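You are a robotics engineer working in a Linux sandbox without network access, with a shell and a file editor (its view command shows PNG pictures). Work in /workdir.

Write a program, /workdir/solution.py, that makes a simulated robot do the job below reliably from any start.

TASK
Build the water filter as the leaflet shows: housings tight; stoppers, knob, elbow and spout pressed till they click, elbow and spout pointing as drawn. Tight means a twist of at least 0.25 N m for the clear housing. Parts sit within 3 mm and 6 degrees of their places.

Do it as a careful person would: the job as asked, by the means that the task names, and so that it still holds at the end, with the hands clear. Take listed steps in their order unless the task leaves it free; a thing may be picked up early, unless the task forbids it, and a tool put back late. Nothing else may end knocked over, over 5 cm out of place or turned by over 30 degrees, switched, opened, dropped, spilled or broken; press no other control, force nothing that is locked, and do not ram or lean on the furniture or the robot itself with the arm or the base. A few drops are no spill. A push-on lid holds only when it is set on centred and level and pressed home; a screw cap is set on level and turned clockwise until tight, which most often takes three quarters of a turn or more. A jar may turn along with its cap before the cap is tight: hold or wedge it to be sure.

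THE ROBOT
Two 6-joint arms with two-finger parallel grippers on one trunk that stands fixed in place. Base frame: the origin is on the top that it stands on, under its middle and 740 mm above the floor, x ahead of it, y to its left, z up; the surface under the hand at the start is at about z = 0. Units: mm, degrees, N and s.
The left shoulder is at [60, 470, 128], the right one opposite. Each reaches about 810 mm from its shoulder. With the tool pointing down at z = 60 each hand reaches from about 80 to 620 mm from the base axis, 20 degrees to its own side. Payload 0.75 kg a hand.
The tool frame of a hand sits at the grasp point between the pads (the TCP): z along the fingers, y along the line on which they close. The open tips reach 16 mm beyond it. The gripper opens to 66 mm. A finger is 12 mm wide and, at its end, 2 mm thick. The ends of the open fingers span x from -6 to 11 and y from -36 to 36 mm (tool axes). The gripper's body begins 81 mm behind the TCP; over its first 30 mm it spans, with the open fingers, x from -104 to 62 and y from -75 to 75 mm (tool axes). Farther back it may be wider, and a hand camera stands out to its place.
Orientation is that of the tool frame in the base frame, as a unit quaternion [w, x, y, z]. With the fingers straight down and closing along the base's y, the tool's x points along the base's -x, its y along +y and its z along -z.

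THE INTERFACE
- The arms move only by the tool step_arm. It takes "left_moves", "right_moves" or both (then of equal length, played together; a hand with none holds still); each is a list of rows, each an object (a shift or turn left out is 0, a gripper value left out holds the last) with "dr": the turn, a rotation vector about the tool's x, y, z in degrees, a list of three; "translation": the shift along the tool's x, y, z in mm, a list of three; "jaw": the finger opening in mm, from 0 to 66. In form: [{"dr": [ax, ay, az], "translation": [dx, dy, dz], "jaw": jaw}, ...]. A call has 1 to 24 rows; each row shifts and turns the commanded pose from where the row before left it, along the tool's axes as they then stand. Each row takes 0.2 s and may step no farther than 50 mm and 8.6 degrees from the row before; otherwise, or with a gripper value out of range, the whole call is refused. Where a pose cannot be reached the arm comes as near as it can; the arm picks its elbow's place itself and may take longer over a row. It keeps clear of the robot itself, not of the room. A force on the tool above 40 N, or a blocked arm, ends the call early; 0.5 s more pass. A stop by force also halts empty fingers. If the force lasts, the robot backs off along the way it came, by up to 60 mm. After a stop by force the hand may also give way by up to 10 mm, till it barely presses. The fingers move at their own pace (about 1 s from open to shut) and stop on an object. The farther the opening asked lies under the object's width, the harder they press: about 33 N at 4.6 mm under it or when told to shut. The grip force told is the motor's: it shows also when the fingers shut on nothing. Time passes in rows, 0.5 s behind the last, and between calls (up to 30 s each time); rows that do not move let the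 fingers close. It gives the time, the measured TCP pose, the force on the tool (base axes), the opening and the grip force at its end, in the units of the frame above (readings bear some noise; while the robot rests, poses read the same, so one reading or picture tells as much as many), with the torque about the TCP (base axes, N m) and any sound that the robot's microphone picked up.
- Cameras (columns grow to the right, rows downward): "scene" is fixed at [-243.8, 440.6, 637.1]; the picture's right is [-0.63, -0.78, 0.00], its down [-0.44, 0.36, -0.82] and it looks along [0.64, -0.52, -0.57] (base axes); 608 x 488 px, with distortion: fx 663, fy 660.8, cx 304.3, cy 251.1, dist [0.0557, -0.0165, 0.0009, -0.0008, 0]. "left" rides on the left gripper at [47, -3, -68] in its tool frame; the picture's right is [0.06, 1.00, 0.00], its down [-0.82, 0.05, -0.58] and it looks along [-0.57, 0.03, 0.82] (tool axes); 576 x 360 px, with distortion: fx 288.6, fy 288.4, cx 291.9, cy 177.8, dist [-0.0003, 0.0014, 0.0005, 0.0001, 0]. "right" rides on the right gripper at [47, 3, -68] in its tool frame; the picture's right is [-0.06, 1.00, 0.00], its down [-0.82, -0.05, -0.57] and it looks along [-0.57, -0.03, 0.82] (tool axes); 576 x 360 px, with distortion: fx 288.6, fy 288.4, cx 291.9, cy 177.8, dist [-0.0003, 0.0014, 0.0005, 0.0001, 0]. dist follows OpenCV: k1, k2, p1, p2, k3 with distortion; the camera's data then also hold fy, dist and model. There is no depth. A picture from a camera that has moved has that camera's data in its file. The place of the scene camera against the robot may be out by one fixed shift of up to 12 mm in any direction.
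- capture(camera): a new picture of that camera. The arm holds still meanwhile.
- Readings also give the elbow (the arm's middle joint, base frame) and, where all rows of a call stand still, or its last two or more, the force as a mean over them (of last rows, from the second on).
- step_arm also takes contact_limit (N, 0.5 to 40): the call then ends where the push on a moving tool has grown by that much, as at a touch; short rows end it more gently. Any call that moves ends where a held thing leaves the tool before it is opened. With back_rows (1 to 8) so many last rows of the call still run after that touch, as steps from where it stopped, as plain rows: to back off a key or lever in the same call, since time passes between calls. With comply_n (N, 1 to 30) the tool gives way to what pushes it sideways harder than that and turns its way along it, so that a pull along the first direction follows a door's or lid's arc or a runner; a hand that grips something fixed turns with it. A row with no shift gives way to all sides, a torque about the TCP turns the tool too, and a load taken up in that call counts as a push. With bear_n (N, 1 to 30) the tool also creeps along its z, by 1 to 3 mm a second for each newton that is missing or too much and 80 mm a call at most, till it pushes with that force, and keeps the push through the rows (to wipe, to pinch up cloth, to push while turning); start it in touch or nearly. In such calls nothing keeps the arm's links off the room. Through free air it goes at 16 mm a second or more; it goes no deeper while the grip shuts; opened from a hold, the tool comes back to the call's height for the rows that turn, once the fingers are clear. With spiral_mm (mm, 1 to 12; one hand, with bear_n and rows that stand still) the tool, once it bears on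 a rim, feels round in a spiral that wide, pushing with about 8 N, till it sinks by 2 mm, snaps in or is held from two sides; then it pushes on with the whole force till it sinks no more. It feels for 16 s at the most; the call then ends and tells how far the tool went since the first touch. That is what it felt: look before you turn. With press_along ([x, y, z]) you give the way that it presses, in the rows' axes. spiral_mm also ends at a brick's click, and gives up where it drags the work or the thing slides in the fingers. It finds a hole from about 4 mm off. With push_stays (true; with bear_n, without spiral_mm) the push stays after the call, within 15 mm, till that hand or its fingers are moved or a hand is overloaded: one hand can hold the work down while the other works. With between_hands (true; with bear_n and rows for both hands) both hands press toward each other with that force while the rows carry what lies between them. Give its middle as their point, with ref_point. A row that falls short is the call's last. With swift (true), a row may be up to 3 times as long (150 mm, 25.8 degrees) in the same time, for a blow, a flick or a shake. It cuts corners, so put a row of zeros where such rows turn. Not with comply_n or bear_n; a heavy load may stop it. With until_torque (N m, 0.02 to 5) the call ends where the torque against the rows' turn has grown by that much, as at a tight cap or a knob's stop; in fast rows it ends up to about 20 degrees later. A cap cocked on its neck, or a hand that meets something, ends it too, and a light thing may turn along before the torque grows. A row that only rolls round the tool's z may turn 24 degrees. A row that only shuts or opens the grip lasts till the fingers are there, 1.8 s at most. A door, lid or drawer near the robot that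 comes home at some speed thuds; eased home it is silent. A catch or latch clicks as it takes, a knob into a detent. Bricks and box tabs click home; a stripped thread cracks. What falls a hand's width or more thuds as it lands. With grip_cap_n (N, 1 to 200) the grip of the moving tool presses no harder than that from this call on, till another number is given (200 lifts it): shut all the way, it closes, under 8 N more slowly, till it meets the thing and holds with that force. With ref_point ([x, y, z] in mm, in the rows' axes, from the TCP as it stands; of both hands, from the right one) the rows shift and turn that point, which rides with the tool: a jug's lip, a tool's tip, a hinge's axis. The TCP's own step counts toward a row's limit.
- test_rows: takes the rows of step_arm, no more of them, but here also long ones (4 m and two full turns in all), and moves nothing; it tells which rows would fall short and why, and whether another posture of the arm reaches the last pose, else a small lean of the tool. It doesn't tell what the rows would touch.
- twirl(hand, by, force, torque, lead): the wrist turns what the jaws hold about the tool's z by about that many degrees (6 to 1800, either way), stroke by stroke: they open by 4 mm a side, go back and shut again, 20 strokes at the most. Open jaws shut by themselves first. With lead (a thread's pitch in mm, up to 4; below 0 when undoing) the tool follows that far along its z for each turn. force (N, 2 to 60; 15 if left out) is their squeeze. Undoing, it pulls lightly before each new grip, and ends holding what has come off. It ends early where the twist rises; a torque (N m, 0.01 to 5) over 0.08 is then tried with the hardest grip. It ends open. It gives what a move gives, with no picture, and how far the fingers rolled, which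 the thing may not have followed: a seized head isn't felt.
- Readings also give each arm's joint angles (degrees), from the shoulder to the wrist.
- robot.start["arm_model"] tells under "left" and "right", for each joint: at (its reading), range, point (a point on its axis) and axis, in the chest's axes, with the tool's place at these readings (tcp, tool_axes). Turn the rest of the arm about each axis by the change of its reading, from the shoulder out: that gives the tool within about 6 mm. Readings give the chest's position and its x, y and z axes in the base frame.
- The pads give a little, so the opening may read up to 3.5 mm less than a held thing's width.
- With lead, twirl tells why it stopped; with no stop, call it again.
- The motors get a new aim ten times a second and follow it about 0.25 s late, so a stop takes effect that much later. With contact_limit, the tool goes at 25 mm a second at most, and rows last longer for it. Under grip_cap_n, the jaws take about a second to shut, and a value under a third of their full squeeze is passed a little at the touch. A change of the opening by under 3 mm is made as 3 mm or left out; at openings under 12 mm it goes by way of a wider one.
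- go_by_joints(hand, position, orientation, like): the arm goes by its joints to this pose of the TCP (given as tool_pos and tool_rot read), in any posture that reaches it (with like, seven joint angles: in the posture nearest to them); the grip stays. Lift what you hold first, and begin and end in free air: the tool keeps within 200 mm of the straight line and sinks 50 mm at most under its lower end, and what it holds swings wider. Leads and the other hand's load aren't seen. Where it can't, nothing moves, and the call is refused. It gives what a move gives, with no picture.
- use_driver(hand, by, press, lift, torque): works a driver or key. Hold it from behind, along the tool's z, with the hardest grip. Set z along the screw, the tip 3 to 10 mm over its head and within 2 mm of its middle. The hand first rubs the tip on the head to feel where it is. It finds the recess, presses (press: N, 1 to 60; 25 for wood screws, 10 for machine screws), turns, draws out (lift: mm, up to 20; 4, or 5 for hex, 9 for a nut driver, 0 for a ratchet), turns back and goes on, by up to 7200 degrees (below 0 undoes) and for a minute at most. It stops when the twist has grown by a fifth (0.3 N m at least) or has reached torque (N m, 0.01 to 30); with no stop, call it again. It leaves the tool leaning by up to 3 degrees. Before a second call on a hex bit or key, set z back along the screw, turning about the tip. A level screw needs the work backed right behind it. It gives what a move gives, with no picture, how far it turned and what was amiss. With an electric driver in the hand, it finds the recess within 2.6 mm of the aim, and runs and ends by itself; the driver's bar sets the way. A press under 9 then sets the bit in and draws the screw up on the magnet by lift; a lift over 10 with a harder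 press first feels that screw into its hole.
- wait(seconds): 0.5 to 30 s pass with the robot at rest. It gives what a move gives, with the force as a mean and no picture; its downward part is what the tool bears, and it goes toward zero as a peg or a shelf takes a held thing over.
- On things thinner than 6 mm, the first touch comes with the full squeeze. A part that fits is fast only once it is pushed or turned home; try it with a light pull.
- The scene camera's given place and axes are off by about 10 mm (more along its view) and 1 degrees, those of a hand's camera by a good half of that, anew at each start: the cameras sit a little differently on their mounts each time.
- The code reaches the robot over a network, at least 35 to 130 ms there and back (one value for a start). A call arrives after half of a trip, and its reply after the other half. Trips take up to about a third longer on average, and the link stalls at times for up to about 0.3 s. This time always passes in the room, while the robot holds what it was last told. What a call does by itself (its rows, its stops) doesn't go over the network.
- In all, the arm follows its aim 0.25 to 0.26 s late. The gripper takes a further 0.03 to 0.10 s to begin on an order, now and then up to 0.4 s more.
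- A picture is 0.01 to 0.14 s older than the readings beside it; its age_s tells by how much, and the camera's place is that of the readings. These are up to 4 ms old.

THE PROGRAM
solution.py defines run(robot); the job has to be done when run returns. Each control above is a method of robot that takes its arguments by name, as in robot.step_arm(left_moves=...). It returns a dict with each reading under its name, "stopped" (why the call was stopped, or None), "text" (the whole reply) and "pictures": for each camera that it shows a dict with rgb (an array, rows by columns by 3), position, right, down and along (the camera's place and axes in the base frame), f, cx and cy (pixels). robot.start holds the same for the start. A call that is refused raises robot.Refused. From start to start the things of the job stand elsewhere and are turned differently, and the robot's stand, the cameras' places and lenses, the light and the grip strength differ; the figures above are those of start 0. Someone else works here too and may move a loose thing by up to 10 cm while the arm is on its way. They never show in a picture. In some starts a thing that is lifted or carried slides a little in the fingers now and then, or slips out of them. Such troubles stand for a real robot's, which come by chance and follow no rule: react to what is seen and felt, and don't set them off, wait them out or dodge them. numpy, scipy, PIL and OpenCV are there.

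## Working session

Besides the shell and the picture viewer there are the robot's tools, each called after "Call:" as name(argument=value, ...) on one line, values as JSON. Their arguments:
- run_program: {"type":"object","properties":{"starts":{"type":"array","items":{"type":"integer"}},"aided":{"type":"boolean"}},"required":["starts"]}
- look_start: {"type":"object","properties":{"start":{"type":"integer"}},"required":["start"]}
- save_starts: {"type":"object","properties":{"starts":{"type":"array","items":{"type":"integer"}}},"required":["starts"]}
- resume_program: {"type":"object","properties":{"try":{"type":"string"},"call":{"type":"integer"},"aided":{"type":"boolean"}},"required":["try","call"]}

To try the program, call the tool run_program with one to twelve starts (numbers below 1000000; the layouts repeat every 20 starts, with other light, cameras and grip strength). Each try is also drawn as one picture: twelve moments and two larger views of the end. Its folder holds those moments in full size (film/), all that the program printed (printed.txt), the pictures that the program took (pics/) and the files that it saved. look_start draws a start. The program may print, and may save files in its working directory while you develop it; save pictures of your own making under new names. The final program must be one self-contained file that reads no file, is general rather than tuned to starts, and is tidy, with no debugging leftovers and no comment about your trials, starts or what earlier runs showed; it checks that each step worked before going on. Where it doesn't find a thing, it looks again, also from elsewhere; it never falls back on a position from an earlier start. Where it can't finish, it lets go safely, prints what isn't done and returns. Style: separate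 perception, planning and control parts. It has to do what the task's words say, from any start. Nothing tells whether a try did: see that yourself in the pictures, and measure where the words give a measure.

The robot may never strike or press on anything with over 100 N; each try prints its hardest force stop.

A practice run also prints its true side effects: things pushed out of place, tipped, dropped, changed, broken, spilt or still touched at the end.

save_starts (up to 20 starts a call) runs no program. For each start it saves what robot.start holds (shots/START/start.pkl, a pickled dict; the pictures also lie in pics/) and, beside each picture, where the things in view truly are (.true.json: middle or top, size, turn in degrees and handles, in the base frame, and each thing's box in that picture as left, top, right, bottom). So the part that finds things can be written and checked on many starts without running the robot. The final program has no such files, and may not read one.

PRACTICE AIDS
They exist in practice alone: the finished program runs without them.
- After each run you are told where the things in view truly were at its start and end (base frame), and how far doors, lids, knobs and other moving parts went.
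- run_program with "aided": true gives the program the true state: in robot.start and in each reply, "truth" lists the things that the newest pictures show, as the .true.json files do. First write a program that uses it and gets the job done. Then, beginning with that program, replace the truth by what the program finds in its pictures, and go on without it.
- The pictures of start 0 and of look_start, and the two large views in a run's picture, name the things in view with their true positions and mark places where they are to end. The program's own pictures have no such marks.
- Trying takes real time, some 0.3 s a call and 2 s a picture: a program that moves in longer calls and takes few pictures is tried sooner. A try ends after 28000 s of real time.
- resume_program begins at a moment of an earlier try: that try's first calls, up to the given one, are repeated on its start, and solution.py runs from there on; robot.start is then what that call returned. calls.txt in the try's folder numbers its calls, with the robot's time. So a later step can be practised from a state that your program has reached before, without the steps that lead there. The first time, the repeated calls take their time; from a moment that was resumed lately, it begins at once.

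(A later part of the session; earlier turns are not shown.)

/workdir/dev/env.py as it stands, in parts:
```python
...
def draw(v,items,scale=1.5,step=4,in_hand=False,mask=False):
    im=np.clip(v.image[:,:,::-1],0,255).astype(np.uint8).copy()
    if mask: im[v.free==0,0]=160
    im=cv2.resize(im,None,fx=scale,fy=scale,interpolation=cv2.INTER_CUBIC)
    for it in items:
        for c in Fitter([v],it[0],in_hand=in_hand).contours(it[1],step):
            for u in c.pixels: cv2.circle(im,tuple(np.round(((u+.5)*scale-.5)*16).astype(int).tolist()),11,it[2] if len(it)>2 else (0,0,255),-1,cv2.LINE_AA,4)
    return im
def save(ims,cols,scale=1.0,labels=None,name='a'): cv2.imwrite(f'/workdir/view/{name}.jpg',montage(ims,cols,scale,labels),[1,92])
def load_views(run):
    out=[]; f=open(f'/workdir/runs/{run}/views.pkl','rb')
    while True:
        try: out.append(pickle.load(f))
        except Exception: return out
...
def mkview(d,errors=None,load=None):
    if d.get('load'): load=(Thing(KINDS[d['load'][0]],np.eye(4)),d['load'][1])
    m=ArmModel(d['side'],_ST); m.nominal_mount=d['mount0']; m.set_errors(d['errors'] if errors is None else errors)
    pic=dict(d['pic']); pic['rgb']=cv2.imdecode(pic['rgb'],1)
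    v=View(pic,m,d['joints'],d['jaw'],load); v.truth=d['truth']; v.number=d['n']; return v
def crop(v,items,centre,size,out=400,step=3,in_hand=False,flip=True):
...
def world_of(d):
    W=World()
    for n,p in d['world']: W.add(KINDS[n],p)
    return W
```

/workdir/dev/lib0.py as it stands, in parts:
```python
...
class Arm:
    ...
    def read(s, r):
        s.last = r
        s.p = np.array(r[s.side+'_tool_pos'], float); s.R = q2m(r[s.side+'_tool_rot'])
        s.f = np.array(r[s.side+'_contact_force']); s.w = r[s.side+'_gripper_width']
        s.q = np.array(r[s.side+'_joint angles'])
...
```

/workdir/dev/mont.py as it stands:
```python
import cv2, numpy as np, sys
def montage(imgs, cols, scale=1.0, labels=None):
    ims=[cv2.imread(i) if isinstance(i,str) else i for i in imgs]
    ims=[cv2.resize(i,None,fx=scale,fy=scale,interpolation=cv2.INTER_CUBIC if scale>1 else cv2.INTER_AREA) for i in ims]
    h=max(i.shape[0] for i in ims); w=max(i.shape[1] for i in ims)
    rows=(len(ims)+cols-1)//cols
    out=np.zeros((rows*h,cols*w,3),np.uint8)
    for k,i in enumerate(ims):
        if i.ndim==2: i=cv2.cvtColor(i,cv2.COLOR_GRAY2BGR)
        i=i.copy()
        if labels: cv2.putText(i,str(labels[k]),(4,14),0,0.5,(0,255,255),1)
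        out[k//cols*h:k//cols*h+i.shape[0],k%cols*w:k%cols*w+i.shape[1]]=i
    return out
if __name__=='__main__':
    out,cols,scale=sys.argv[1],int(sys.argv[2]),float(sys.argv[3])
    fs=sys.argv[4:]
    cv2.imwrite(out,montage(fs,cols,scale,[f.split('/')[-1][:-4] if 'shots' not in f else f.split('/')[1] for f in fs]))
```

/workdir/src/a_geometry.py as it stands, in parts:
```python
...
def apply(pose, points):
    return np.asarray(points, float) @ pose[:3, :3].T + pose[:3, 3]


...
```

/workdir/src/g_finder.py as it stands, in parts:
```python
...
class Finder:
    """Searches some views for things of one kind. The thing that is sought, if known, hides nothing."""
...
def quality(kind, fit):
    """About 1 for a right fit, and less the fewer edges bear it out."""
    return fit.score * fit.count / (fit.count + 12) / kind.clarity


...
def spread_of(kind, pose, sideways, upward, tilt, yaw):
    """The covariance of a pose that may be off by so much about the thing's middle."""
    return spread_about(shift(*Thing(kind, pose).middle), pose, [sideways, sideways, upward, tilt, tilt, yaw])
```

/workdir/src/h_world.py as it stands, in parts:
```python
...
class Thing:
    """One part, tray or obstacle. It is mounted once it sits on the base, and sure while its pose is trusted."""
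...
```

```bash
cd /workdir && awk -F'[][]' '$2>=253 && $2<=292' runs/033_start31/log.txt | cut -c1-170; echo; awk -F'[][]' '$2>=402 && $2<=540' runs/033_start33/log.txt | grep -v bear | cut -c1-170
```

```text
[253]   find v59 r30 spout ['1.03  [ 357.3 -392.6   85.2] y-92 t8']
[253] EXAMINE True spout [ 357.3 -392.6   85.2] y-92 t8 
[253] MOVE spout [ 357.3 -392.6   85.2] y-92 t8 right w9 lean10 cost6.4 -> [ 335.8 -265.3    6.3] d4.0,16.0 508s
[257]   track v60 q1.20 n328 [0.6 0.2 0.1] [-0.1 -0.3 -0. ]
[263]   grip jaw 8.4 32.8 off [-0.5 -0.4 -0.4] 
[268]   inhand v61 q1.29 n286 [-0.6 -0.  -0.7] [-0.5  0.6 -0.3]
[268]   socket 0.09 n54 [ 0.  -0.3  0. ] [ 0.  0. -0.]
[278]   bear 7.0 [ 335.4 -265.2    7. ] f [-0.1  0.9  2.5]
[279]   bear 7.0 [ 334.7 -265.8    6.3] f [1.5 1.  7.9]
[279]   lower ok [-1.1 -0.5 -0. ] f [1.5 1.  7.9]
[283]   track v62 q0.67 n229 [  6.  -17.4  -0.2] [ -7.5  -1.2 -10.5]
[283]   put spout [ 303.8 -292.5   80.3] y40 t0 UNSURE 
[283] MOVE spout [ 303.8 -292.5   80.3] y40 t0 right w9 lean10 cost6.4 -> [ 335.8 -265.3    6.3] d16.0,16.0 577s
[285]   track v63 q0.66 n249 [  5.3 -17.8  -1.1] [ -6.9   0.1 -11.5]
[285] FAILURE Failure('the spout has moved') ['_bring', 'take', '_grip']
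[285] MOVE spout [ 305.3 -294.5   81.5] y29 t7 right w9 lean20 cost7.1 -> [ 335.8 -265.3    6.3] d20.0,16.0 608s
[288]   track v64 q0.65 n319 [ 0.6  2.6 -6.7] [-8.7  1.8 13.8]
[288] FAILURE Failure('the spout has moved') ['_bring', 'take', '_grip']
[288] MOVE spout [ 310.7 -288.    77.4] y42 t16 right w9 lean10 cost7.1 -> [ 335.8 -265.3    6.3] d24.0,16.0 640s
[290]   track v65 q0.34 n415 [ 1.8 -1.5 -0.4] [-0.1  0.3 -2.7]
[290] FAILURE Lost('the spout is not where it was') ['_bring', 'take', '_grip']
[290] SEARCH spout [ 310.7 -288.    77.4] y42 t16 

[402]   find v82 r30 spout ['0.93  [ 421.3 -303.1   11.7] y-40 t89']
[402] EXAMINE True spout [ 421.3 -303.1   11.7] y-40 t89 
[402] MOVE spout [ 421.3 -303.1   11.7] y-40 t89 right w9 lean60 cost17.2 -> [ 415.7 -492.1    7.2] d0.0,16.0 792s
[407]   track v83 q1.06 n266 [ 0.3 -0.5 -1.2] [0.4 0.4 0.3]
[411]   grip jaw 8.4 29.0 off [0.2 0.3 0. ] 
[416]   inhand v84 q1.19 n279 [-0.7 -0.1 -2.5] [ 0.   1.  -0.7]
[416]   socket 0.00 n0 [0. 0. 0.] [-0.  0.  0.]
[425]   inhand v85 q1.27 n281 [-0.5 -0.4  0. ] [-0.5  0.5 -0.7]
[425]   lower BLOCKED [-0.8  0.4 17.5] f [ 1.9 -0.7 14.6]
[427]   inhand v86 q1.24 n280 [ 0.1  0.1 -0.1] [-0.1 -0.1 -0.5]
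[427]   socket 0.00 n0 [0. 0. 0.] [-0.  0.  0.]
[435]   inhand v87 q1.27 n285 [ 0.  -0.5  0.1] [-0.5 -0.  -0.7]
[435]   lower BLOCKED [ 0.3  0.3 17.6] f [ 4.2 -2.  12.9]
[437]   inhand v88 q1.15 n283 [ 0.2 -0.1  0. ] [-0.1 -0.2 -0.6]
[437]   socket 0.00 n0 [0. 0. 0.] [-0.  0.  0.]
[445]   inhand v89 q1.24 n286 [-0.4 -0.3  0.1] [-0.1  0.4 -0.6]
[445]   lower BLOCKED [ 1.   0.5 17.6] f [ 3.8 -2.6 12.9]
[447]   inhand v90 q1.15 n284 [ 0.3  0.1 -0. ] [ 0.1 -0.3 -0.5]
[447]   socket 0.00 n0 [0. 0. 0.] [-0.  0.  0.]
[456]   inhand v91 q1.19 n287 [-0.1 -0.6  0.1] [-0.7  0.  -1. ]
[456]   lower BLOCKED [ 0.2 -0.2 17.7] f [ 0.7 -2.2 15. ]
[458]   inhand v92 q1.11 n285 [ 0.2 -0.2  0. ] [-0.1 -0.2 -0.5]
[458]   socket 0.00 n0 [0. 0. 0.] [-0.  0.  0.]
[470]   inhand v93 q1.14 n288 [ 0.1 -0.4  0. ] [-0.5 -0.1 -0.9]
[470]   lower BLOCKED [ 1.  -0.1 17.6] f [ 1.4 -1.2 13.9]
[472]   inhand v94 q1.13 n286 [ 0.3 -0.3  0. ] [-0.2 -0.3 -0.6]
[472]   socket 0.00 n0 [0. 0. 0.] [-0.  0.  0.]
[480]   inhand v95 q1.16 n288 [-0.  -0.2  0.1] [-0.3 -0.  -0.1]
[480]   lower BLOCKED [ 0.9  0.2 17.7] f [ 2.4 -1.8 13.5]
[481] FAILURE Failure('the spout does not go in') ['_bring', 'put']
[483]   inhand v96 q1.12 n288 [ 0.2 -0.4  0.1] [-0.3 -0.2 -0.1]
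[483]   socket 0.00 n0 [0. 0. 0.] [-0.  0.  0.]
[490]   inhand v97 q1.07 n291 [-0.4 -0.1  0.1] [-0.1  0.5  0. ]
[490]   lower BLOCKED [ 0.2  0.5 17.6] f [ 3.1 -2.6 14.2]
[492]   inhand v98 q1.09 n290 [ 0.2 -0.  -0. ] [-0.  -0.2 -0.1]
[492]   socket 0.00 n14 [0. 0. 0.] [ 0.  0. -0.]
[501]   inhand v99 q1.08 n292 [ 0.  -0.3  0. ] [-0.4 -0.   0.1]
[501]   lower BLOCKED [-0.3  0.2 17.6] f [ 4.6 -4.  15.5]
[503]   inhand v100 q1.10 n292 [ 0.2 -0.3  0. ] [-0.3 -0.2 -0.3]
[503]   socket 0.00 n30 [0. 0. 0.] [-0.  0.  0.]
[512]   inhand v101 q1.11 n293 [ 0.  -0.2  0. ] [-0.2 -0.   0.2]
[512]   lower BLOCKED [ 1.3 -0.4 18. ] f [ 0.9 -1.2 13.2]
[514]   inhand v102 q1.12 n292 [ 0.1 -0.1 -0. ] [-0.1 -0.1  0.2]
[514]   socket 0.00 n0 [0. 0. 0.] [-0.  0.  0.]
[528]   lower ok [-0.1 -1.1 -1.4] f [ 1.1 -1.6 10.6]
[532]   track v103 q1.19 n251 [-2.7  1.5 -0.6] [ 2.  -3.1 -0.9]
[532]   put spout [ 373.6 -492.1   81.1] y0 t0 UNSURE 
[539]   find v106 r30 spout ['1.06  [ 367.1 -496.7   77.2] y4 t4']
[539] EXAMINE True spout [ 367.1 -496.7   77.2] y4 t4 
[539] MOVE spout [ 367.1 -496.7   77.2] y4 t4 right w9 lean10 cost6.4 -> [249.  -87.9  34.3] d16.0,16.0 931s
```

```bash
cd /workdir && cat src/f_calibration.py; python3 - <<'E'
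import json,glob
for s in range(20):
    out={}
    for f in glob.glob(f'shots/{s}/**/*.true.json',recursive=True):
        d=json.load(open(f))
        for t in (d if isinstance(d,list) else d.get('things',[])):
            if 'tray' in t['name']: out[t['name']]=(t.get('yaw'),t.get('centre'))
    print(s,out)
E
grep -h "find.*tray" runs/03[0-3]_*/log.txt | grep r220 | cut -c1-110 | awk '{print $0}' | grep -v "y-\?1[678][0-9]" | head -20
```

```text
# =============================================================================
# Perception, part two: calibrating both arms on the things that they see.
# =============================================================================

ARM_SPREADS = np.r_[[6, 6, 4, 1, 1, 1], [2.5, 1.5, 1.5, 4, 3, 2], [4, 3.5, 8, 0.4, 0.4, 0.4]]
READING_SPREADS = np.array([0.3, 0.3, 0.4, 0.08, 0.08, 0.08])
SHAPE_SPREADS = np.array([0.2, 0.2, 0.5, 0.4, 0.4, 0.05])
FINGER_SPREADS = np.array([0.15, 0.1, 0.3, 0.3, 0.3, 0.1])
FINGERTIP_SPREAD = 9.0


class Calibration:
    """Least squares over the arms' errors and the poses of resting things, from all sightings of them."""

    def __init__(self, models):
        self.models = models
        self.values = np.zeros(18 * len(models))
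        self.stiffness = np.diag(1 / np.tile(ARM_SPREADS, len(models)) ** 2)
        self.homes, self.columns, self.sightings = {}, {}, []
        for model in models:
            typical = model.joints_for(shift(*(model.root[:3, 3] * (1, 0.3, 1) + (280, 0, 0))) @ turn(y=180))
            slope = self._camera_slope(model, typical, model.tool(typical))[:3]
            slope[:, self._arm_columns(model)][:, 12:] = 0
            self.stiffness += slope.T @ slope / FINGERTIP_SPREAD ** 2
        self.covariance = np.linalg.inv(self.stiffness)

    def _arm_columns(self, model):
        first = 18 * self.models.index(model)
        return slice(first, first + 18)

    def _camera_slope(self, model, joints, frame):
        """How the camera moves, in this frame, with each unknown."""
        links = model.links(joints)
        slope = np.zeros((6, len(self.values)))
        slope[:, self._arm_columns(model)] = np.hstack([
            carry_motion(inverse(frame) @ model.root), joint_motions(links, frame),
            carry_motion(inverse(frame) @ links[-1] @ model.mount)])
        return slope

    def add_thing(self, thing, home, covariance):
        """Takes in a thing that is thought to be at home, within this covariance."""
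        self.homes[thing] = home
        self.columns[thing] = slice(len(self.values), len(self.values) + 6)
        self.values = np.r_[self.values, to_vector(inverse(home) @ thing.pose)]
        self.stiffness = block_diag(self.stiffness, np.linalg.inv(covariance))
        self.covariance = block_diag(self.covariance, covariance)

    def _expect(self, model, joints, thing):
        """The pose of a thing (None: the fingers) in the camera, its slope by the unknowns, and its noise."""
        tool = model.tool(joints)
        pose = tool if thing is None else thing.pose
        slope = -self._camera_slope(model, joints, pose)
        if thing is None:
            slope[:, self._arm_columns(model)][:, :12] = 0
            noise = np.diag(FINGER_SPREADS ** 2)
        else:
            slope[:, self.columns[thing]] = np.eye(6)
            noise = spread_about(tool, pose, READING_SPREADS) + np.diag(SHAPE_SPREADS ** 2)
        return inverse(tool @ model.mount) @ pose, slope, noise

    def doubt(self, view, thing):
        """The covariance of where the thing will show in this view."""
        _, slope, noise = self._expect(view.model, view.joints, thing)
        return slope @ self.covariance @ slope.T + noise

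    def camera_doubt(self, view, pose):
        """The covariance of where a thing that truly has this pose will show in this view."""
        slope = self._camera_slope(view.model, view.joints, pose)
        return slope @ self.covariance @ slope.T

    def add_sighting(self, view, thing, fit, weight=1.0):
        values, axes = np.linalg.eigh(weight * fit.information + 1e-9 * np.eye(6))
        root = np.sqrt(np.maximum(values, 1e-9))[:, None] * axes.T
        self.sightings.append((view.model, view.joints, thing, inverse(view.pose) @ fit.pose, root,
                               np.linalg.solve(root.T, weight * fit.pull)))

    def forget_things(self):
        """Drops all sightings but those of the fingers."""
        self.sightings = [sighting for sighting in self.sightings if sighting[2] is None]

    def solve(self, rounds=3):
        for number in range(rounds):
            matrix, pull = self.stiffness.copy(), -self.stiffness @ self.values
            for model, joints, thing, seen, root, target in self.sightings:
                expected, slope, noise = self._expect(model, joints, thing)
                miss = target - root @ to_vector(inverse(seen) @ expected)
                weight = np.linalg.inv(np.eye(6) + root @ noise @ root.T)
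                if number:
                    weight /= 1 + miss @ weight @ miss / 16
                slope = root @ slope
                matrix += slope.T @ weight @ slope
                pull += slope.T @ weight @ miss
            self.covariance = np.linalg.inv(matrix)
            self.values = self.values + self.covariance @ pull
            for model in self.models:
                model.set_errors(self.values[self._arm_columns(model)])
            for thing, columns in self.columns.items():
                thing.pose = self.homes[thing] @ from_vector(self.values[columns])
0 {}
1 {}
2 {}
3 {}
4 {}
5 {}
6 {}
7 {}
8 {}
9 {}
10 {}
11 {}
12 {}
13 {}
14 {}
15 {}
16 {}
17 {}
18 {}
19 {}
[42]   find v16 r220 right tray ['0.74  [ 347.4 -356.2    5.2] y1 t0']
```

```bash
cd /workdir && awk -F'[][]' '$2>=402 && $2<=602' runs/033_start31/log.txt | grep -v bear | sed 's/the force on the tool.*measured one//' | cut -c1-200; grep -n "" runs/033_start31/calls.txt | sed -n '556,562p' | cut -c1-250; cat runs/033_start31/printed.txt | tail
```

```text
[402]   track v94 q1.06 n153 [0.4 0.3 0.6] [ 0.2 -0.2  0.7]
[402]   put elbow [194.9 -91.8  51.3] y27 t0 sure TRUE [198. -88.  52.] y27.0 t0
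[402] MOVE spout [ 283.6 -341.8    7.5] y6 t94 right w9 lean-50 cost19.3 -> [ 335.8 -265.3    6.3] d8.0,16.0 909s
[408]   track v95 q0.74 n359 [ 4.9 -0.3 -0.4] [ 0.   0.2 -1.1]
[417] FAILURE Lost('the spout is not where it was') ['_bring', 'take', '_grip']
[417] SEARCH spout [ 287.  -341.4    7.3] y5 t94 
[426]   find v98 r110 housing ['0.91  [ 451.5 -364.5   71.9] y180 t0']
[426]   find v98 r110 housing ['0.89  [ 453.3 -281.4   71.9] y-180 t0']
[426]   find v98 r110 housing ['1.01  [ 451.5 -451.    72.1] y-180 t2']
[426]   find v98 r200.0 spout ['0.80  [ 292.7 -355.     9.4] y-2 t92', '0.59  [ 274.6 -359.9    9.4] y-150 t92']
[432]   find v101 r30 spout ['0.78  [ 291.2 -349.2    7.4] y-3 t95']
[432] EXAMINE True spout [ 291.2 -349.2    7.4] y-3 t95 
[432] MOVE spout [ 291.2 -349.2    7.4] y-3 t95 right w9 lean-50 cost19.6 -> [ 335.8 -265.3    6.3] d16.0,16.0 997s
[436]   track v102 q0.88 n383 [-13.2   6.4 -10. ] [-4.4  4.2  9.4]
[436] FAILURE Failure('the spout has moved') ['_bring', 'take', '_grip']
[445]   find v105 r30 spout ['0.81  [ 284.2 -348.1   10.2] y11 t95']
[445] EXAMINE True spout [ 284.2 -348.1   10.2] y11 t95 
[445] MOVE spout [ 284.2 -348.1   10.2] y11 t95 right w9 lean-50 cost19.5 -> [ 335.8 -265.3    6.3] d0.0,16.0 1037s
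[449]   track v106 q0.73 n323 [ 10.5  -2.5 -14.4] [-8.5  2.  -3.7]
[449] FAILURE Failure('the spout has moved') ['_bring', 'take', '_grip']
[457]   find v109 r30 spout ['0.89  [ 288.5 -348.2    7.5] y7 t98']
[457] EXAMINE True spout [ 288.5 -348.2    7.5] y7 t98 
[457] MOVE spout [ 288.5 -348.2    7.5] y7 t98 right w9 lean60 cost20.0 -> [ 335.8 -265.3    6.3] d8.0,16.0 1068s
[461]   track v110 q0.73 n324 [ 0.5 -0.3  0.7] [ 0.1 -0.2 -0.8]
[468]   grip jaw 8.4 32.9 off [ 3.3  0.2 -1.2] 
[473]   inhand v111 q0.96 n252 [-0.1 -1.1 -0.1] [-0.3  0.7  0.2]
[473]   socket 0.00 n0 [ 0. -0.  0.] [-0.  0. -0.]
[484]   inhand v112 q0.94 n254 [-0.2  0.   0. ] [0.2 0.2 0.2]
[484]   lower BLOCKED [-0.3 -0.2  5.3] f [ 3.   4.5 13.5]
[486]   inhand v113 q0.94 n258 [ 0.2 -0.6 -0.1] [-0.2 -0.1 -0.2]
[486]   socket 0.00 n0 [ 0. -0.  0.] [-0.  0. -0.]
[497]   inhand v114 q0.97 n257 [-0.2  0.4 -0.1] [0.3 0.1 0.1]
[497]   lower BLOCKED [0.5 0.4 5.1] f [-0.5  0.3 16.1]
[499]   inhand v115 q0.92 n273 [ 0.2 -0.6 -0.3] [-0.3 -0.2 -0.3]
[499]   socket 0.00 n0 [ 0. -0.  0.] [-0.  0. -0.]
[514]   inhand v116 q1.06 n280 [-0.3 -0.7 -4.3] [-4.5 -0.3  0.4]
[514]   lower ok [-0.7 -0.6  0.5] f [-0.2  1.1 11. ]
[518]   track v117 q0.47 n307 [4.8 6.2 7.7] [ 9.  -6.  -4.2]
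[518]   put spout [ 293.7 -265.6   80.3] y0 t0 UNSURE 
[526]   find v120 r30 spout []
[526] EXAMINE False spout [ 293.7 -265.6   80.3] y0 t0 
[526] FAILURE Lost('the spout is not where it was') []
[526] SEARCH spout [ 293.7 -265.6   80.3] y0 t0 
[532]   find v123 r110 right tray ['1.11  [ 359.3 -352.2    6.6] y178 t0']
[532]   find v123 r110 housing ['1.00  [ 460.2 -277.8   71.9] y180 t0']
[532]   find v123 r200.0 spout ['0.79  [ 318.8 -314.3    9.4] y-42 t92', '0.56  [ 295.4 -305.3   10.8] y-171 t99']
[538]   find v126 r30 spout ['0.77  [ 316.1 -315.4    9.4] y-40 t92']
[538] EXAMINE True spout [ 316.1 -315.4    9.4] y-40 t92 
[538] MOVE spout [ 316.1 -315.4    9.4] y-40 t92 right w9 lean-60 cost20.7 -> [ 367.4 -443.6    7.1] d4.0,32.0 1221s
[542]   track v127 q1.00 n271 [-5.1  3.   3.5] [ 4.3 -1.2 -1.4]
[542] FAILURE Failure('the spout has moved') ['_bring', 'take', '_grip']
[550]   find v130 r30 spout ['0.83  [ 311.  -309.9    8.5] y-41 t96']
[550] EXAMINE True spout [ 311.  -309.9    8.5] y-41 t96 
[550] MOVE spout [ 311.  -309.9    8.5] y-41 t96 right w9 lean70 cost21.3 -> [ 367.4 -443.6    7.1] d4.0,16.0 1254s
[555]   track v131 q0.83 n349 [ 0.2  0.1 -0.4] [0.  0.1 2. ]
[560] << stopped in row 1 (right hand): 
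[560] FAILURE Stopped('the right arm stopped: stopped in row 1 (right hand): ') ['_bring', 'take', '_grip', '_reach', 'settle', 'glide', 'follow', 'drive', 'send']
[560] MOVE spout [ 312.2 -312.6    8.3] y-39 t96 right w9 lean60 cost21.2 -> [ 367.4 -443.6    7.1] d4.0,32.0 1287s
[563]   track v132 q1.00 n324 [ 1.6 -2.7  0.3] [-0.5  0.1 -3. ]
[569] << stopped in row 1 (right hand): 
[569] FAILURE Stopped('the right arm stopped: stopped in row 1 (right hand): ') ['_bring', 'take', '_grip', '_reach', 'settle', 'glide', 'follow', 'drive', 'send']
[569] MOVE spout [ 312.3 -311.3    9. ] y-42 t95 right w9 lean70 cost21.3 -> [ 367.4 -443.6    7.1] d4.0,32.0 1305s
[572]   track v133 q0.95 n328 [0.9 3.  0.3] [-0.2 -0.   0.7]
[580]   grip jaw 8.4 32.6 off [ 3.2 -1.  -4. ] 
[587]   inhand v134 q1.09 n302 [ 1.1 -2.6 -4.4] [ 0.9 -0.  -7.3]
[587]   socket 0.00 n0 [0. 0. 0.] [-0. -0.  0.]
[601]   inhand v135 q0.90 n321 [ 0.7 -7.6  1.8] [-6.9  0.1  0.6]
[601]   lower BLOCKED [-3.4 -8.1 19.2] f [ 0.9  0.1 21.8]
556:556 1283.2 s step_arm
557:557 1284.6 s step_arm
558:558 1285.5 s step_arm
559:559 1286.3 s step_arm
560:560 1287.3 s step_arm
561:561 1297.8 s step_arm
562:562 1298.8 s step_arm
dev: exception
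```

```bash
cd /workdir && cat > /tmp/a.py <<'E'
exec(open('/workdir/dev/env.py').read())
D=load_views('033_start31'); ims=[]; L=[]
for n in (99,100,101,102,107,108,109,110,128,129,130,131):
    d=D[n]; v=mkview(d); nxt=D[min(k for k in (102,110,131) if k>=n)]
    p=[p for k,p in nxt['world'] if k=='spout'][0]
    ims.append(crop(v,[(SPOUT.solids,p)],Thing(SPOUT,p).middle,230,400,9)); L.append(f"{n} {d['tag']}")
save(ims,4,1,L)
E
python3 /tmp/a.py
```

```text
(no output)
```

View /workdir/view/a.jpg

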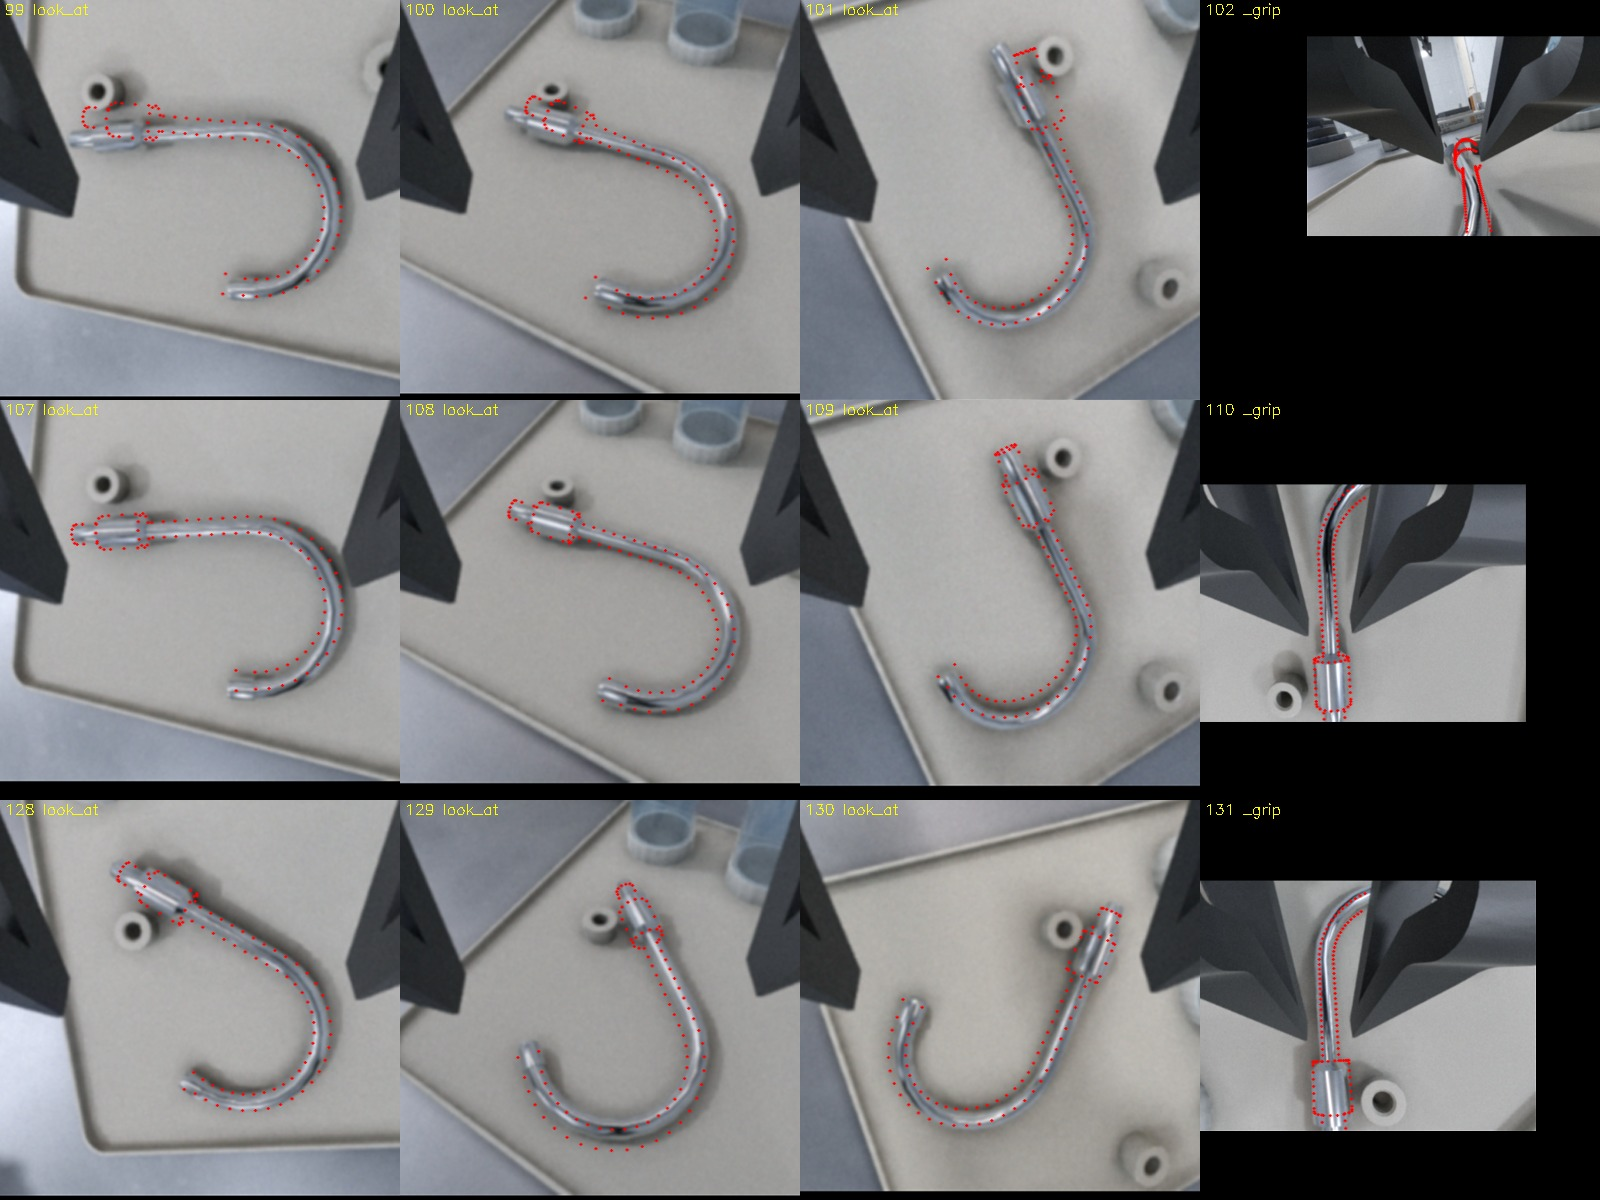

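```bash
cd /workdir && cat src/e_vision.py
```

```text
# =============================================================================
# Perception, part one: pictures, and fitting a known shape to their edges.
# =============================================================================

# Lines of one finger in the tool frame; y counts outward from the pad.
FINGER_EDGES = [((8.47, 2.18, 15.0), (13.6, 13.2, -10.2)), ((6.5, -0.05, 15.8), (-0.8, -0.1, 15.6)),
                ((-2.1, 0.05, 14.0), (-21.7, 5.57, -40.0))]
FINGER_HULLS = [[(8.3, 1.8, 15.8), (7.5, 0, 15.8), (-1.6, 0, 15.6), (-36, 9.6, -79), (-36, 60, -79), (22.5, 32.3, -54)],
                [(27, 10, -45), (27, 30, -45), (27, 42, -54), (-20, 42, -70), (-20, 12, -70)]]


class View:
    """One picture of a hand camera, with the arm's readings and what the hand held."""

    def __init__(self, picture, model, joints, jaw, load=None):
        self.model, self.joints, self.jaw, self.load = model, joints, jaw, load
        self.focal = np.array([picture["f"], picture.get("fy", picture["f"])])
        self.middle = np.array([picture["cx"], picture["cy"]])
        self.distortion = np.array(picture.get("dist", np.zeros(5)), float)
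        self.image = cv2.GaussianBlur(np.asarray(picture["rgb"], np.float32), (0, 0), 0.7)
        self.image *= balancing_gains(self.image[::4, ::4].reshape(-1, 3))
        self.slope_x = cv2.Scharr(self.image, -1, 1, 0) / 32
        self.slope_y = cv2.Scharr(self.image, -1, 0, 1) / 32
        self.refresh()

    def refresh(self):
        """Takes over the arm's present calibration."""
        self.tool = self.model.tool(self.joints)
        self.pose = self.tool @ self.model.mount
        self.inside = np.pad(np.ones(np.subtract(self.image.shape[:2], 6), np.float32), 3)
        self.past_fingers = self.inside * (cv2.dilate(self._finger_mask(), np.ones((9, 9))) == 0)
        self.free = self.past_fingers * (cv2.dilate(self._load_mask(), np.ones((9, 9))) == 0)
        self._fields = {}

    def _finger_mask(self):
        mask = np.zeros(self.image.shape[:2], np.uint8)
        for hull in FINGER_HULLS:
            for side in (-1, 1):
                corners = self.project(apply(inverse(self.model.mount), finger_points(hull, self.jaw, side)))
                cv2.fillConvexPoly(mask, cv2.convexHull(corners.astype(np.int32)), 1)
        return mask

    def _load_mask(self):
        rows, columns = self.image.shape[:2]
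        if self.load is None:
            return np.zeros((rows, columns), np.uint8)
        thing, in_tool = self.load
        camera = inverse(in_tool) @ self.model.mount
        grid = np.stack(np.meshgrid(np.arange(1.5, columns, 4), np.arange(1.5, rows, 4)), -1)
        far = apply(camera, 500 * self.rays(grid.reshape(-1, 2)))
        mask = hidden_by(thing.kind.solids, camera[:3, 3], far, 0.5).reshape(grid.shape[:2]).astype(np.uint8)
        return cv2.resize(mask, (columns, rows), interpolation=cv2.INTER_NEAREST)

    def project(self, points):
        """Pixels of points that are given in the camera's frame."""
        flat = points[..., :2] / np.maximum(points[..., 2:], 1.0)
        x, y = flat[..., 0], flat[..., 1]
        square = np.minimum(x * x + y * y, 2.0)
        k1, k2, p1, p2 = self.distortion[:4]
        gain = 1 + k1 * square + k2 * square ** 2 + 2 * (p1 * y + p2 * x)
        return np.stack([x * gain + p2 * square, y * gain + p1 * square], -1) * self.focal + self.middle

    def pixels(self, points):
        return self.project(apply(inverse(self.pose), points))

    def rays(self, pixels):
        return unit(np.column_stack([(pixels - self.middle) / self.focal, np.ones(len(pixels))]))

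    def colours(self):
        """For each name of a colour, where the picture shows it."""
        light = self.image.mean(2)
        red, green, blue = np.moveaxis(self.image, 2, 0) / (light + 10)
        plain = (np.abs(red - blue) < 0.3) & (green - np.maximum(red, blue) < 0.1)
        masks = {"green": green - np.maximum(red, blue) > 0.1, "blue": blue - red > 0.27, "orange": red - blue > 0.4,
                 "black": plain & (light < 95), "grey": light < 125, "white": plain & (light > 100), "any": light >= 0}
        masks = {name: mask.astype(np.float32) for name, mask in masks.items()}
        return {**masks, "blue": cv2.dilate(masks["blue"], np.ones((7, 7)))}

    def edge_field(self, blur, whole):
        """Edge directions as doubled-angle vectors of capped strength, smeared by blur pixels."""
        if (blur, whole) not in self._fields:
            x, y = self.slope_x, self.slope_y
            field = np.dstack([(x * x - y * y).sum(2), 2 * (x * y).sum(2)])
            size = length(field) + 1e-6
            field *= (np.clip((np.sqrt(size) - 2.5) / 9, 0, 1) * (self.inside if whole else self.free) / size)[..., None]
            self._fields[blur, whole] = cv2.GaussianBlur(field, (0, 0), blur) * max(1.0, blur / 1.6)
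        return self._fields[blur, whole]

    def find_edges(self, pixels, normals, reach, whole):
        """For each pixel the offset along its normal to the likeliest edge, and that edge's weight."""
        offsets = np.arange(-reach - 1, reach + 1.01, 0.5)
        grid = pixels[:, None] + offsets[None, :, None] * normals[:, None]
        x, y = sample(self.slope_x, grid), sample(self.slope_y, grid)
        across = length(x * normals[:, None, :1] + y * normals[:, None, 1:])
        along = length(y * normals[:, None, :1] - x * normals[:, None, 1:])
        peaks = ((across >= np.roll(across, 1, 1)) & (across > np.roll(across, -1, 1)) & (across > 1.8 * along)
                 & (sample(self.inside if whole else self.free, grid) > 0.99))
        merit = (peaks * np.sqrt(across) * np.exp(-0.5 * (offsets / reach) ** 2))[:, 1:-1]
        rows, best = np.arange(len(pixels)), merit.argmax(1) + 1
        before, peak, after = (across[rows, best + k] for k in (-1, 0, 1))
        weights = np.clip((peak - 3) / 14, 0, 1) * (merit.max(1) > 0)
        fine = 0.25 * (before - after) / np.minimum(before - 2 * peak + after, -1e-6)
        return np.where(weights > 0, offsets[best] + fine, 0.0), weights


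def balancing_gains(colours):
    """Gains for red, green and blue that make the picture's brighter half grey and of a standard brightness."""
    light = colours.mean(1)
    cast = np.median((colours / (light[:, None] + 1e-6))[light >= np.median(light)], axis=0)
    return 180.0 / max(np.percentile(light, 92), 90.0) / np.clip(cast, 0.8, 1.25)


def finger_points(points, jaw, side):
    return (np.array(points, float) + (0, jaw / 2, 0)) * (1, side, 1)


def sample(image, pixels):
    """The image's values at an array of pixels; zero outside it."""
    grid = pixels.astype(np.float32)
    values = cv2.remap(image, grid if grid.ndim == 3 else grid[None], None, cv2.INTER_LINEAR, borderValue=0)
    return values if grid.ndim == 3 else values[0]


class Contour:
    """The edges that a shape at some pose should show in one view, and how they move with the pose."""

    def __init__(self, view, points, tangents, in_camera):
        self.view = view
        self.pixels = view.project(apply(in_camera, points))
        ahead = unit(view.project(apply(in_camera, points + 0.05 * tangents)) - self.pixels)
        self.normals = np.column_stack([-ahead[:, 1], ahead[:, 0]])
        moves = [np.broadcast_to(axis, points.shape) for axis in np.eye(3)]
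        moves += [np.radians(np.cross(axis, points)) for axis in np.eye(3)]
        moved = view.project(apply(in_camera, points + 0.01 * np.array(moves)))
        self.motion = np.moveaxis(moved - self.pixels, 0, -1) / 0.01
        self.slope = np.einsum("ni,nik->nk", self.normals, self.motion)

    def match(self, moves, blur, whole):
        """The summed agreement with the picture's edges after each of many small moves."""
        pixels = self.pixels + (moves @ self.motion.reshape(-1, 6).T).reshape(len(moves), -1, 2)
        x, y = self.normals.T
        values = sample(self.view.edge_field(blur, whole), pixels)
        return values.reshape(len(moves), -1) @ np.column_stack([x * x - y * y, 2 * x * y]).ravel()


class Fit:
    """A fitted pose, the share of its edges that the pictures bear out, and the evidence for it."""

    def __init__(self, pose, score=0.0, count=0, information=None, pull=None):
        self.pose, self.score, self.count = pose, score, count
        self.information, self.pull = information, pull


class Fitter:
    """Finds the pose of one shape in some views. Blockers are things that may hide it."""

    def __init__(self, views, solids, blockers=(), in_hand=False):
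        self.views, self.solids, self.blockers, self.in_hand = views, solids, blockers, in_hand

    def contours(self, pose, pixel_step):
        found = []
        for view in self.views:
            in_camera = inverse(view.pose) @ pose
            eye = inverse(in_camera)[:3, 3]
            distance = max(60.0, min(solid.distance(eye) for solid in self.solids))
            points, tangents = outline_of(self.solids, eye, distance * pixel_step / view.focal[0])
            seen = self._visible(view, apply(pose, points)) if len(points) else []
            if np.sum(seen) >= 6:
                found.append(Contour(view, points[seen], tangents[seen], in_camera))
        return found

    def _visible(self, view, points):
        local = apply(inverse(view.pose), points)
        pixels = view.project(local)
        seen = sample(view.past_fingers if self.in_hand else view.free, pixels) > 0.99
        if self.in_hand:
            between = np.abs(apply(inverse(view.tool), points)[:, 1]) < view.jaw / 2 - 0.5
            seen |= between & (sample(view.inside, pixels) > 0.99)
        seen &= local[:, 2] > 15
        seen[seen] = ~behind(self.blockers, view.pose[:3, 3], points[seen])
        return seen

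    def colour_share(self, colour, points):
        """The share of these points that show this colour, where they are in sight."""
        shown = [value for view in self.views
                 for value in sample(view.colours[colour], view.pixels(points))[self._visible(view, points)]]
        return (sum(shown) + 0.1) / (len(shown) + 0.1)

    def fit(self, guess, covariance, tries=3):
        """The best fit near a guess; the covariance is that of the guess, in its own frame."""
        starts = [(np.zeros(6), 3.0)] + self._starts(guess, covariance, tries)
        fits = [self.refine(guess @ from_vector(move), guess, covariance, reach) for move, reach in starts]

        def merit(fit):
            move = to_vector(inverse(guess) @ fit.pose)
            return fit.score * fit.count / (fit.count + 10) - 0.004 * move @ np.linalg.solve(covariance, move)

        return max(fits, key=merit)

    def fit_nearest(self, guess, covariances):
        """The fit under the first covariance, unless a later and wider one bears out clearly more edges."""
        best = self.fit(guess, covariances[0], 1)
        for covariance in covariances[1:]:
            if best.score < 0.8:
                fit = self.fit(guess, covariance)
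                if fit.score > best.score + 0.1 and fit.score * fit.count > best.score * best.count + 12:
                    best = fit
        return best

    def _starts(self, guess, covariance, tries):
        """Promising moves away from the guess, by a random search that narrows down."""
        contours = self.contours(guess, 7.0) if tries else []
        if not contours:
            return []
        motion = np.vstack([contour.motion.reshape(-1, 6) for contour in contours])
        metric = 2 * motion.T @ motion / len(motion)
        doubt = np.sqrt(np.trace(metric @ covariance))
        random, root = np.random.default_rng(0), np.linalg.cholesky(covariance)
        moves = random.normal(size=(int(np.clip(100 * doubt, 300, 5000)), 6)) @ root.T
        moves[0] = 0
        blurs = [4.0, 4.0, 2.0, 2.0] if doubt > 12 else [2.0, 2.0, 1.2]
        for level, blur in enumerate(blurs):
            if level:
                nudges = random.normal(size=(len(moves), 120, 6)) @ root.T * 0.45 ** level
                nudges[:, 0] = 0
                moves = (moves[:, None] + nudges).reshape(-1, 6)
            merit = sum(contour.match(moves, blur, self.in_hand) for contour in contours)
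            moves = distinct_best(moves, merit, metric, 1.5 * blur, 3 * tries)
        return [(move, min(3 + 0.2 * doubt, 10)) for move in moves[:tries]]

    def refine(self, pose, guess, covariance, reach=3.0):
        """Draws the contour onto the nearest edges, by robust least squares."""
        stiffness = np.linalg.inv(covariance)
        for reach in np.geomspace(reach, 1.8, 5 if reach > 4.5 else 3):
            contours = self.contours(pose, 3.0)
            if not contours:
                return Fit(guess)
            edges = [c.view.find_edges(c.pixels, c.normals, round(2 * reach) / 2, self.in_hand) for c in contours]
            offsets, strengths = (np.concatenate(column) for column in zip(*edges))
            slope = np.vstack([contour.slope for contour in contours])
            home, move = to_vector(inverse(pose) @ guess), np.zeros(6)
            for _ in range(4):
                weights = strengths / (1 + ((offsets - slope @ move) / (0.3 * reach)) ** 2) ** 1.5
                information, pull = slope.T @ (weights[:, None] * slope), slope.T @ (weights * offsets)
                move = np.linalg.solve(information + stiffness, pull + stiffness @ home)
            pose = pose @ from_vector(move)
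        borne_out = np.minimum(strengths * 5, 1) * np.exp(-0.5 * ((offsets - slope @ move) / 0.9) ** 2)
        return Fit(pose, float(borne_out.mean()), len(offsets), information, pull - information @ move)


def behind(things, eye, points):
    """Which of the points are hidden from the eye by one of these things."""
    hidden = np.zeros(len(points), bool)
    for thing in things:
        back = inverse(thing.pose)
        local_eye, local = apply(back, eye), apply(back, points)
        near = thing.kind.bounds.blocks(local_eye, local, 0.0)
        if near.any():
            hidden[near] |= hidden_by(thing.kind.solids, local_eye, local[near], 0.3)
    return hidden


def distinct_best(moves, merit, metric, gap, count):
    """The best few moves that lie at least gap pixels from one another."""
    moves, chosen = moves[np.argsort(-merit)], []
    while len(moves) and len(chosen) < count:
        chosen.append(moves[0])
        apart = moves - moves[0]
        moves = moves[((apart @ metric) * apart).sum(1) > gap ** 2]
    return np.array(chosen)


def spread_about(frame, pose, spreads):
    """The covariance, in the pose's frame, of independent spreads along and about another frame's axes."""
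    carry = carry_motion(inverse(pose) @ frame)
    return carry @ np.diag(np.square(spreads)) @ carry.T


class FingerFitter(Fitter):
    """Finds the fingers, and with them the tool frame, in one view."""

    def __init__(self, view):
        edges = [finger_points(edge, view.jaw, side) for edge in FINGER_EDGES for side in (-1, 1)]
        super().__init__([view], [Lines(edges)], in_hand=True)

    def _visible(self, view, points):
        return sample(view.inside, view.pixels(points)) > 0.99
```

```bash
cd /workdir && grep -h "r30 spout \['" runs/033_start{31,33,39}/log.txt | grep "t[89][0-9]" ; cat > /tmp/a.py <<'E'
exec(open('/workdir/dev/env.py').read())
ims=[];L=[]
for run,ns in (('033_start31',(101,109,130)),('033_start33',(82,))):
  D=load_views(run)
  for n in ns:
    vs=[mkview(D[k]) for k in range(n-2,n+1)]; W=world_of(D[n+1]); t=W.all(SPOUT)[0]
    F=Finder(W,SPOUT,vs,t); p=t.pose
    f=F.fitter.fit(p,spread_of(SPOUT,p,1,1,1,1),0); print(run,n,'start',round(quality(SPOUT,f),2),Thing(SPOUT,f.pose).middle)
    for k in range(4):
        g=F.fitter.fit(f.pose,spread_of(SPOUT,f.pose,4,4,4,5),4)
        if g.score>f.score: f=g
        print('  ',round(quality(SPOUT,g),2),Thing(SPOUT,g.pose).middle, apply(g.pose,[(0,0,30),(44,0,148),(88,0,90)])[:,2])
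    ims+=[crop(v,[(SPOUT.solids,f.pose)],Thing(SPOUT,f.pose).middle,200,400,9) for v in vs]
save(ims,6,0.7)
E
python3 /tmp/a.py
```

```text
[304]   find v71 r30 spout ['0.91  [ 283.6 -341.8    7.5] y6 t94']
[432]   find v101 r30 spout ['0.78  [ 291.2 -349.2    7.4] y-3 t95']
[445]   find v105 r30 spout ['0.81  [ 284.2 -348.1   10.2] y11 t95']
[457]   find v109 r30 spout ['0.89  [ 288.5 -348.2    7.5] y7 t98']
[538]   find v126 r30 spout ['0.77  [ 316.1 -315.4    9.4] y-40 t92']
[550]   find v130 r30 spout ['0.83  [ 311.  -309.9    8.5] y-41 t96']
[337]   find v68 r30 spout ['0.86  [ 425.9 -303.5    9.4] y-42 t92']
[402]   find v82 r30 spout ['0.93  [ 421.3 -303.1   11.7] y-40 t89']
[129]   find v40 r30 spout ['0.90  [ 313.8 -466.3   12.3] y-92 t93']
033_start31 101 start 0.8 [ 291.13 -349.32    7.76]
   0.92 [ 286.1  -349.13    8.18] [12.83  0.86  6.24]
   0.92 [ 286.08 -349.15    8.29] [12.88  0.94  6.43]
   0.92 [ 286.06 -349.16    8.35] [12.96  0.94  6.49]
   0.92 [ 286.06 -349.16    8.32] [12.9   0.98  6.48]
033_start31 109 start 0.93 [ 288.4  -348.34    7.88]
   0.93 [ 288.43 -348.52    8.2 ] [14.24 -2.03  6.01]
   0.94 [ 288.41 -348.55    8.33] [14.22 -1.76  6.25]
   0.94 [ 288.42 -348.56    8.44] [14.19 -1.62  6.52]
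   0.94 [ 288.43 -348.59    8.52] [14.18 -1.55  6.7 ]
033_start31 130 start 0.83 [ 311.26 -309.72    8.07]
   0.82 [ 311.41 -309.55    7.3 ] [9.79 1.48 7.1 ]
   0.82 [ 311.41 -309.55    7.3 ] [9.79 1.48 7.1 ]
   0.82 [ 311.41 -309.55    7.3 ] [9.79 1.48 7.1 ]
   0.82 [ 311.41 -309.55    7.3 ] [9.79 1.48 7.1 ]
033_start33 82 start 0.93 [ 421.36 -303.02   11.35]
   0.94 [ 421.36 -302.97   10.95] [13.85 13.64  6.52]
   0.94 [ 421.38 -302.98   10.93] [13.85 13.7   6.46]
   0.94 [ 421.38 -302.98   10.93] [13.85 13.7   6.46]
   0.94 [ 421.38 -302.98   10.93] [13.85 13.7   6.46]
```

View /workdir/view/a.jpg

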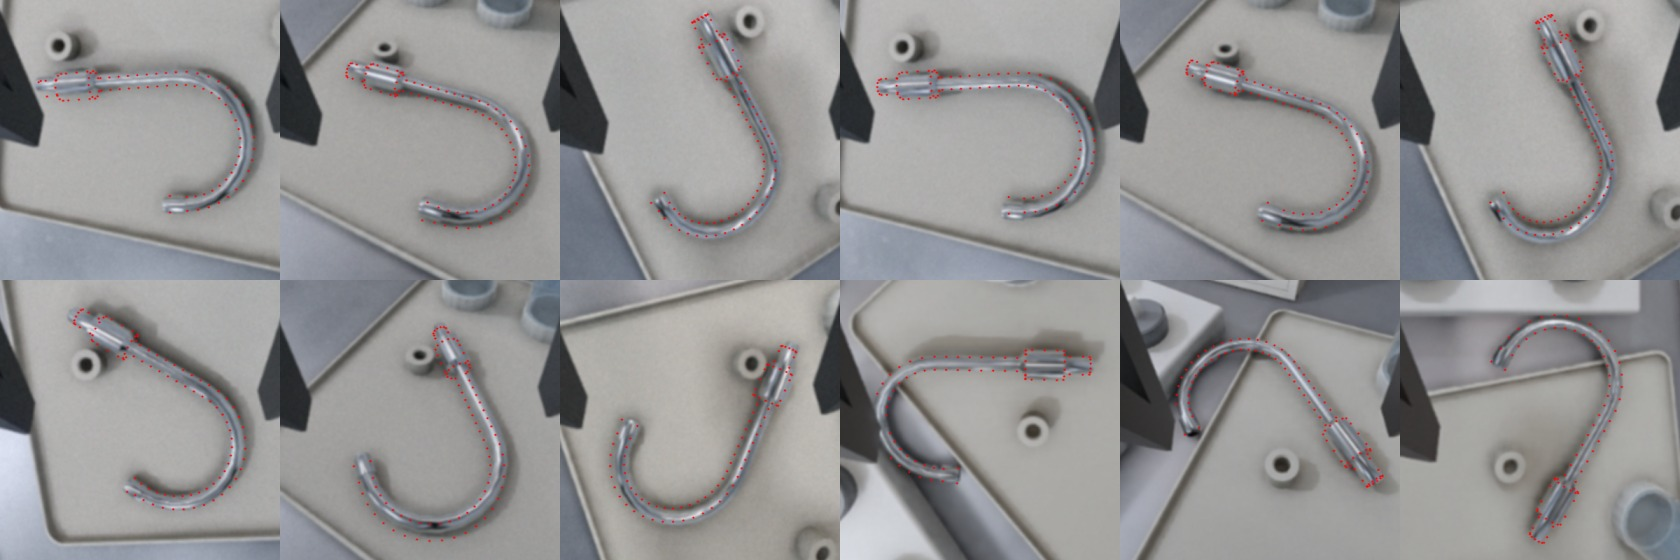

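```bash
cd /workdir && grep "^\[4[5-7][0-9]\]" runs/033_start39/log.txt | cut -c1-200; python3 - <<'E'
exec(open('/workdir/dev/env.py').read())
D=load_views('033_start39'); ns=[d['n'] for d in D if 440<d['call']<475]; print(ns)
save([draw(mkview(D[n]),[],1.0) for n in ns[-8:-2]],3,1,[str(n) for n in ns[-8:-2]])
E
```

```text
[451]   grip jaw 8.3 33.3 off [-0.7 -0.1 -2. ] 
[452] << stopped in row 8 (right hand): the held thing left the tool; the commanded pose is now the measured one
[452] FAILURE Lost('the spout is not where it was') ['_bring', 'take', 'glide', 'follow', 'drive', 'send']
[452] SEARCH spout [ 405.  -519.8   71.8] y-157 t3 
[460]   find v92 r200.0 spout []
[466]   find v95 r200.0 spout ['0.52  [ 498.  -523.     5.4] y-66 t92']
[474]   find v98 r30 spout []
[474] EXAMINE False spout [ 498.  -523.     5.4] y-66 t92 
[88, 89, 90, 91, 92, 93, 94, 95, 96, 97, 98]
```

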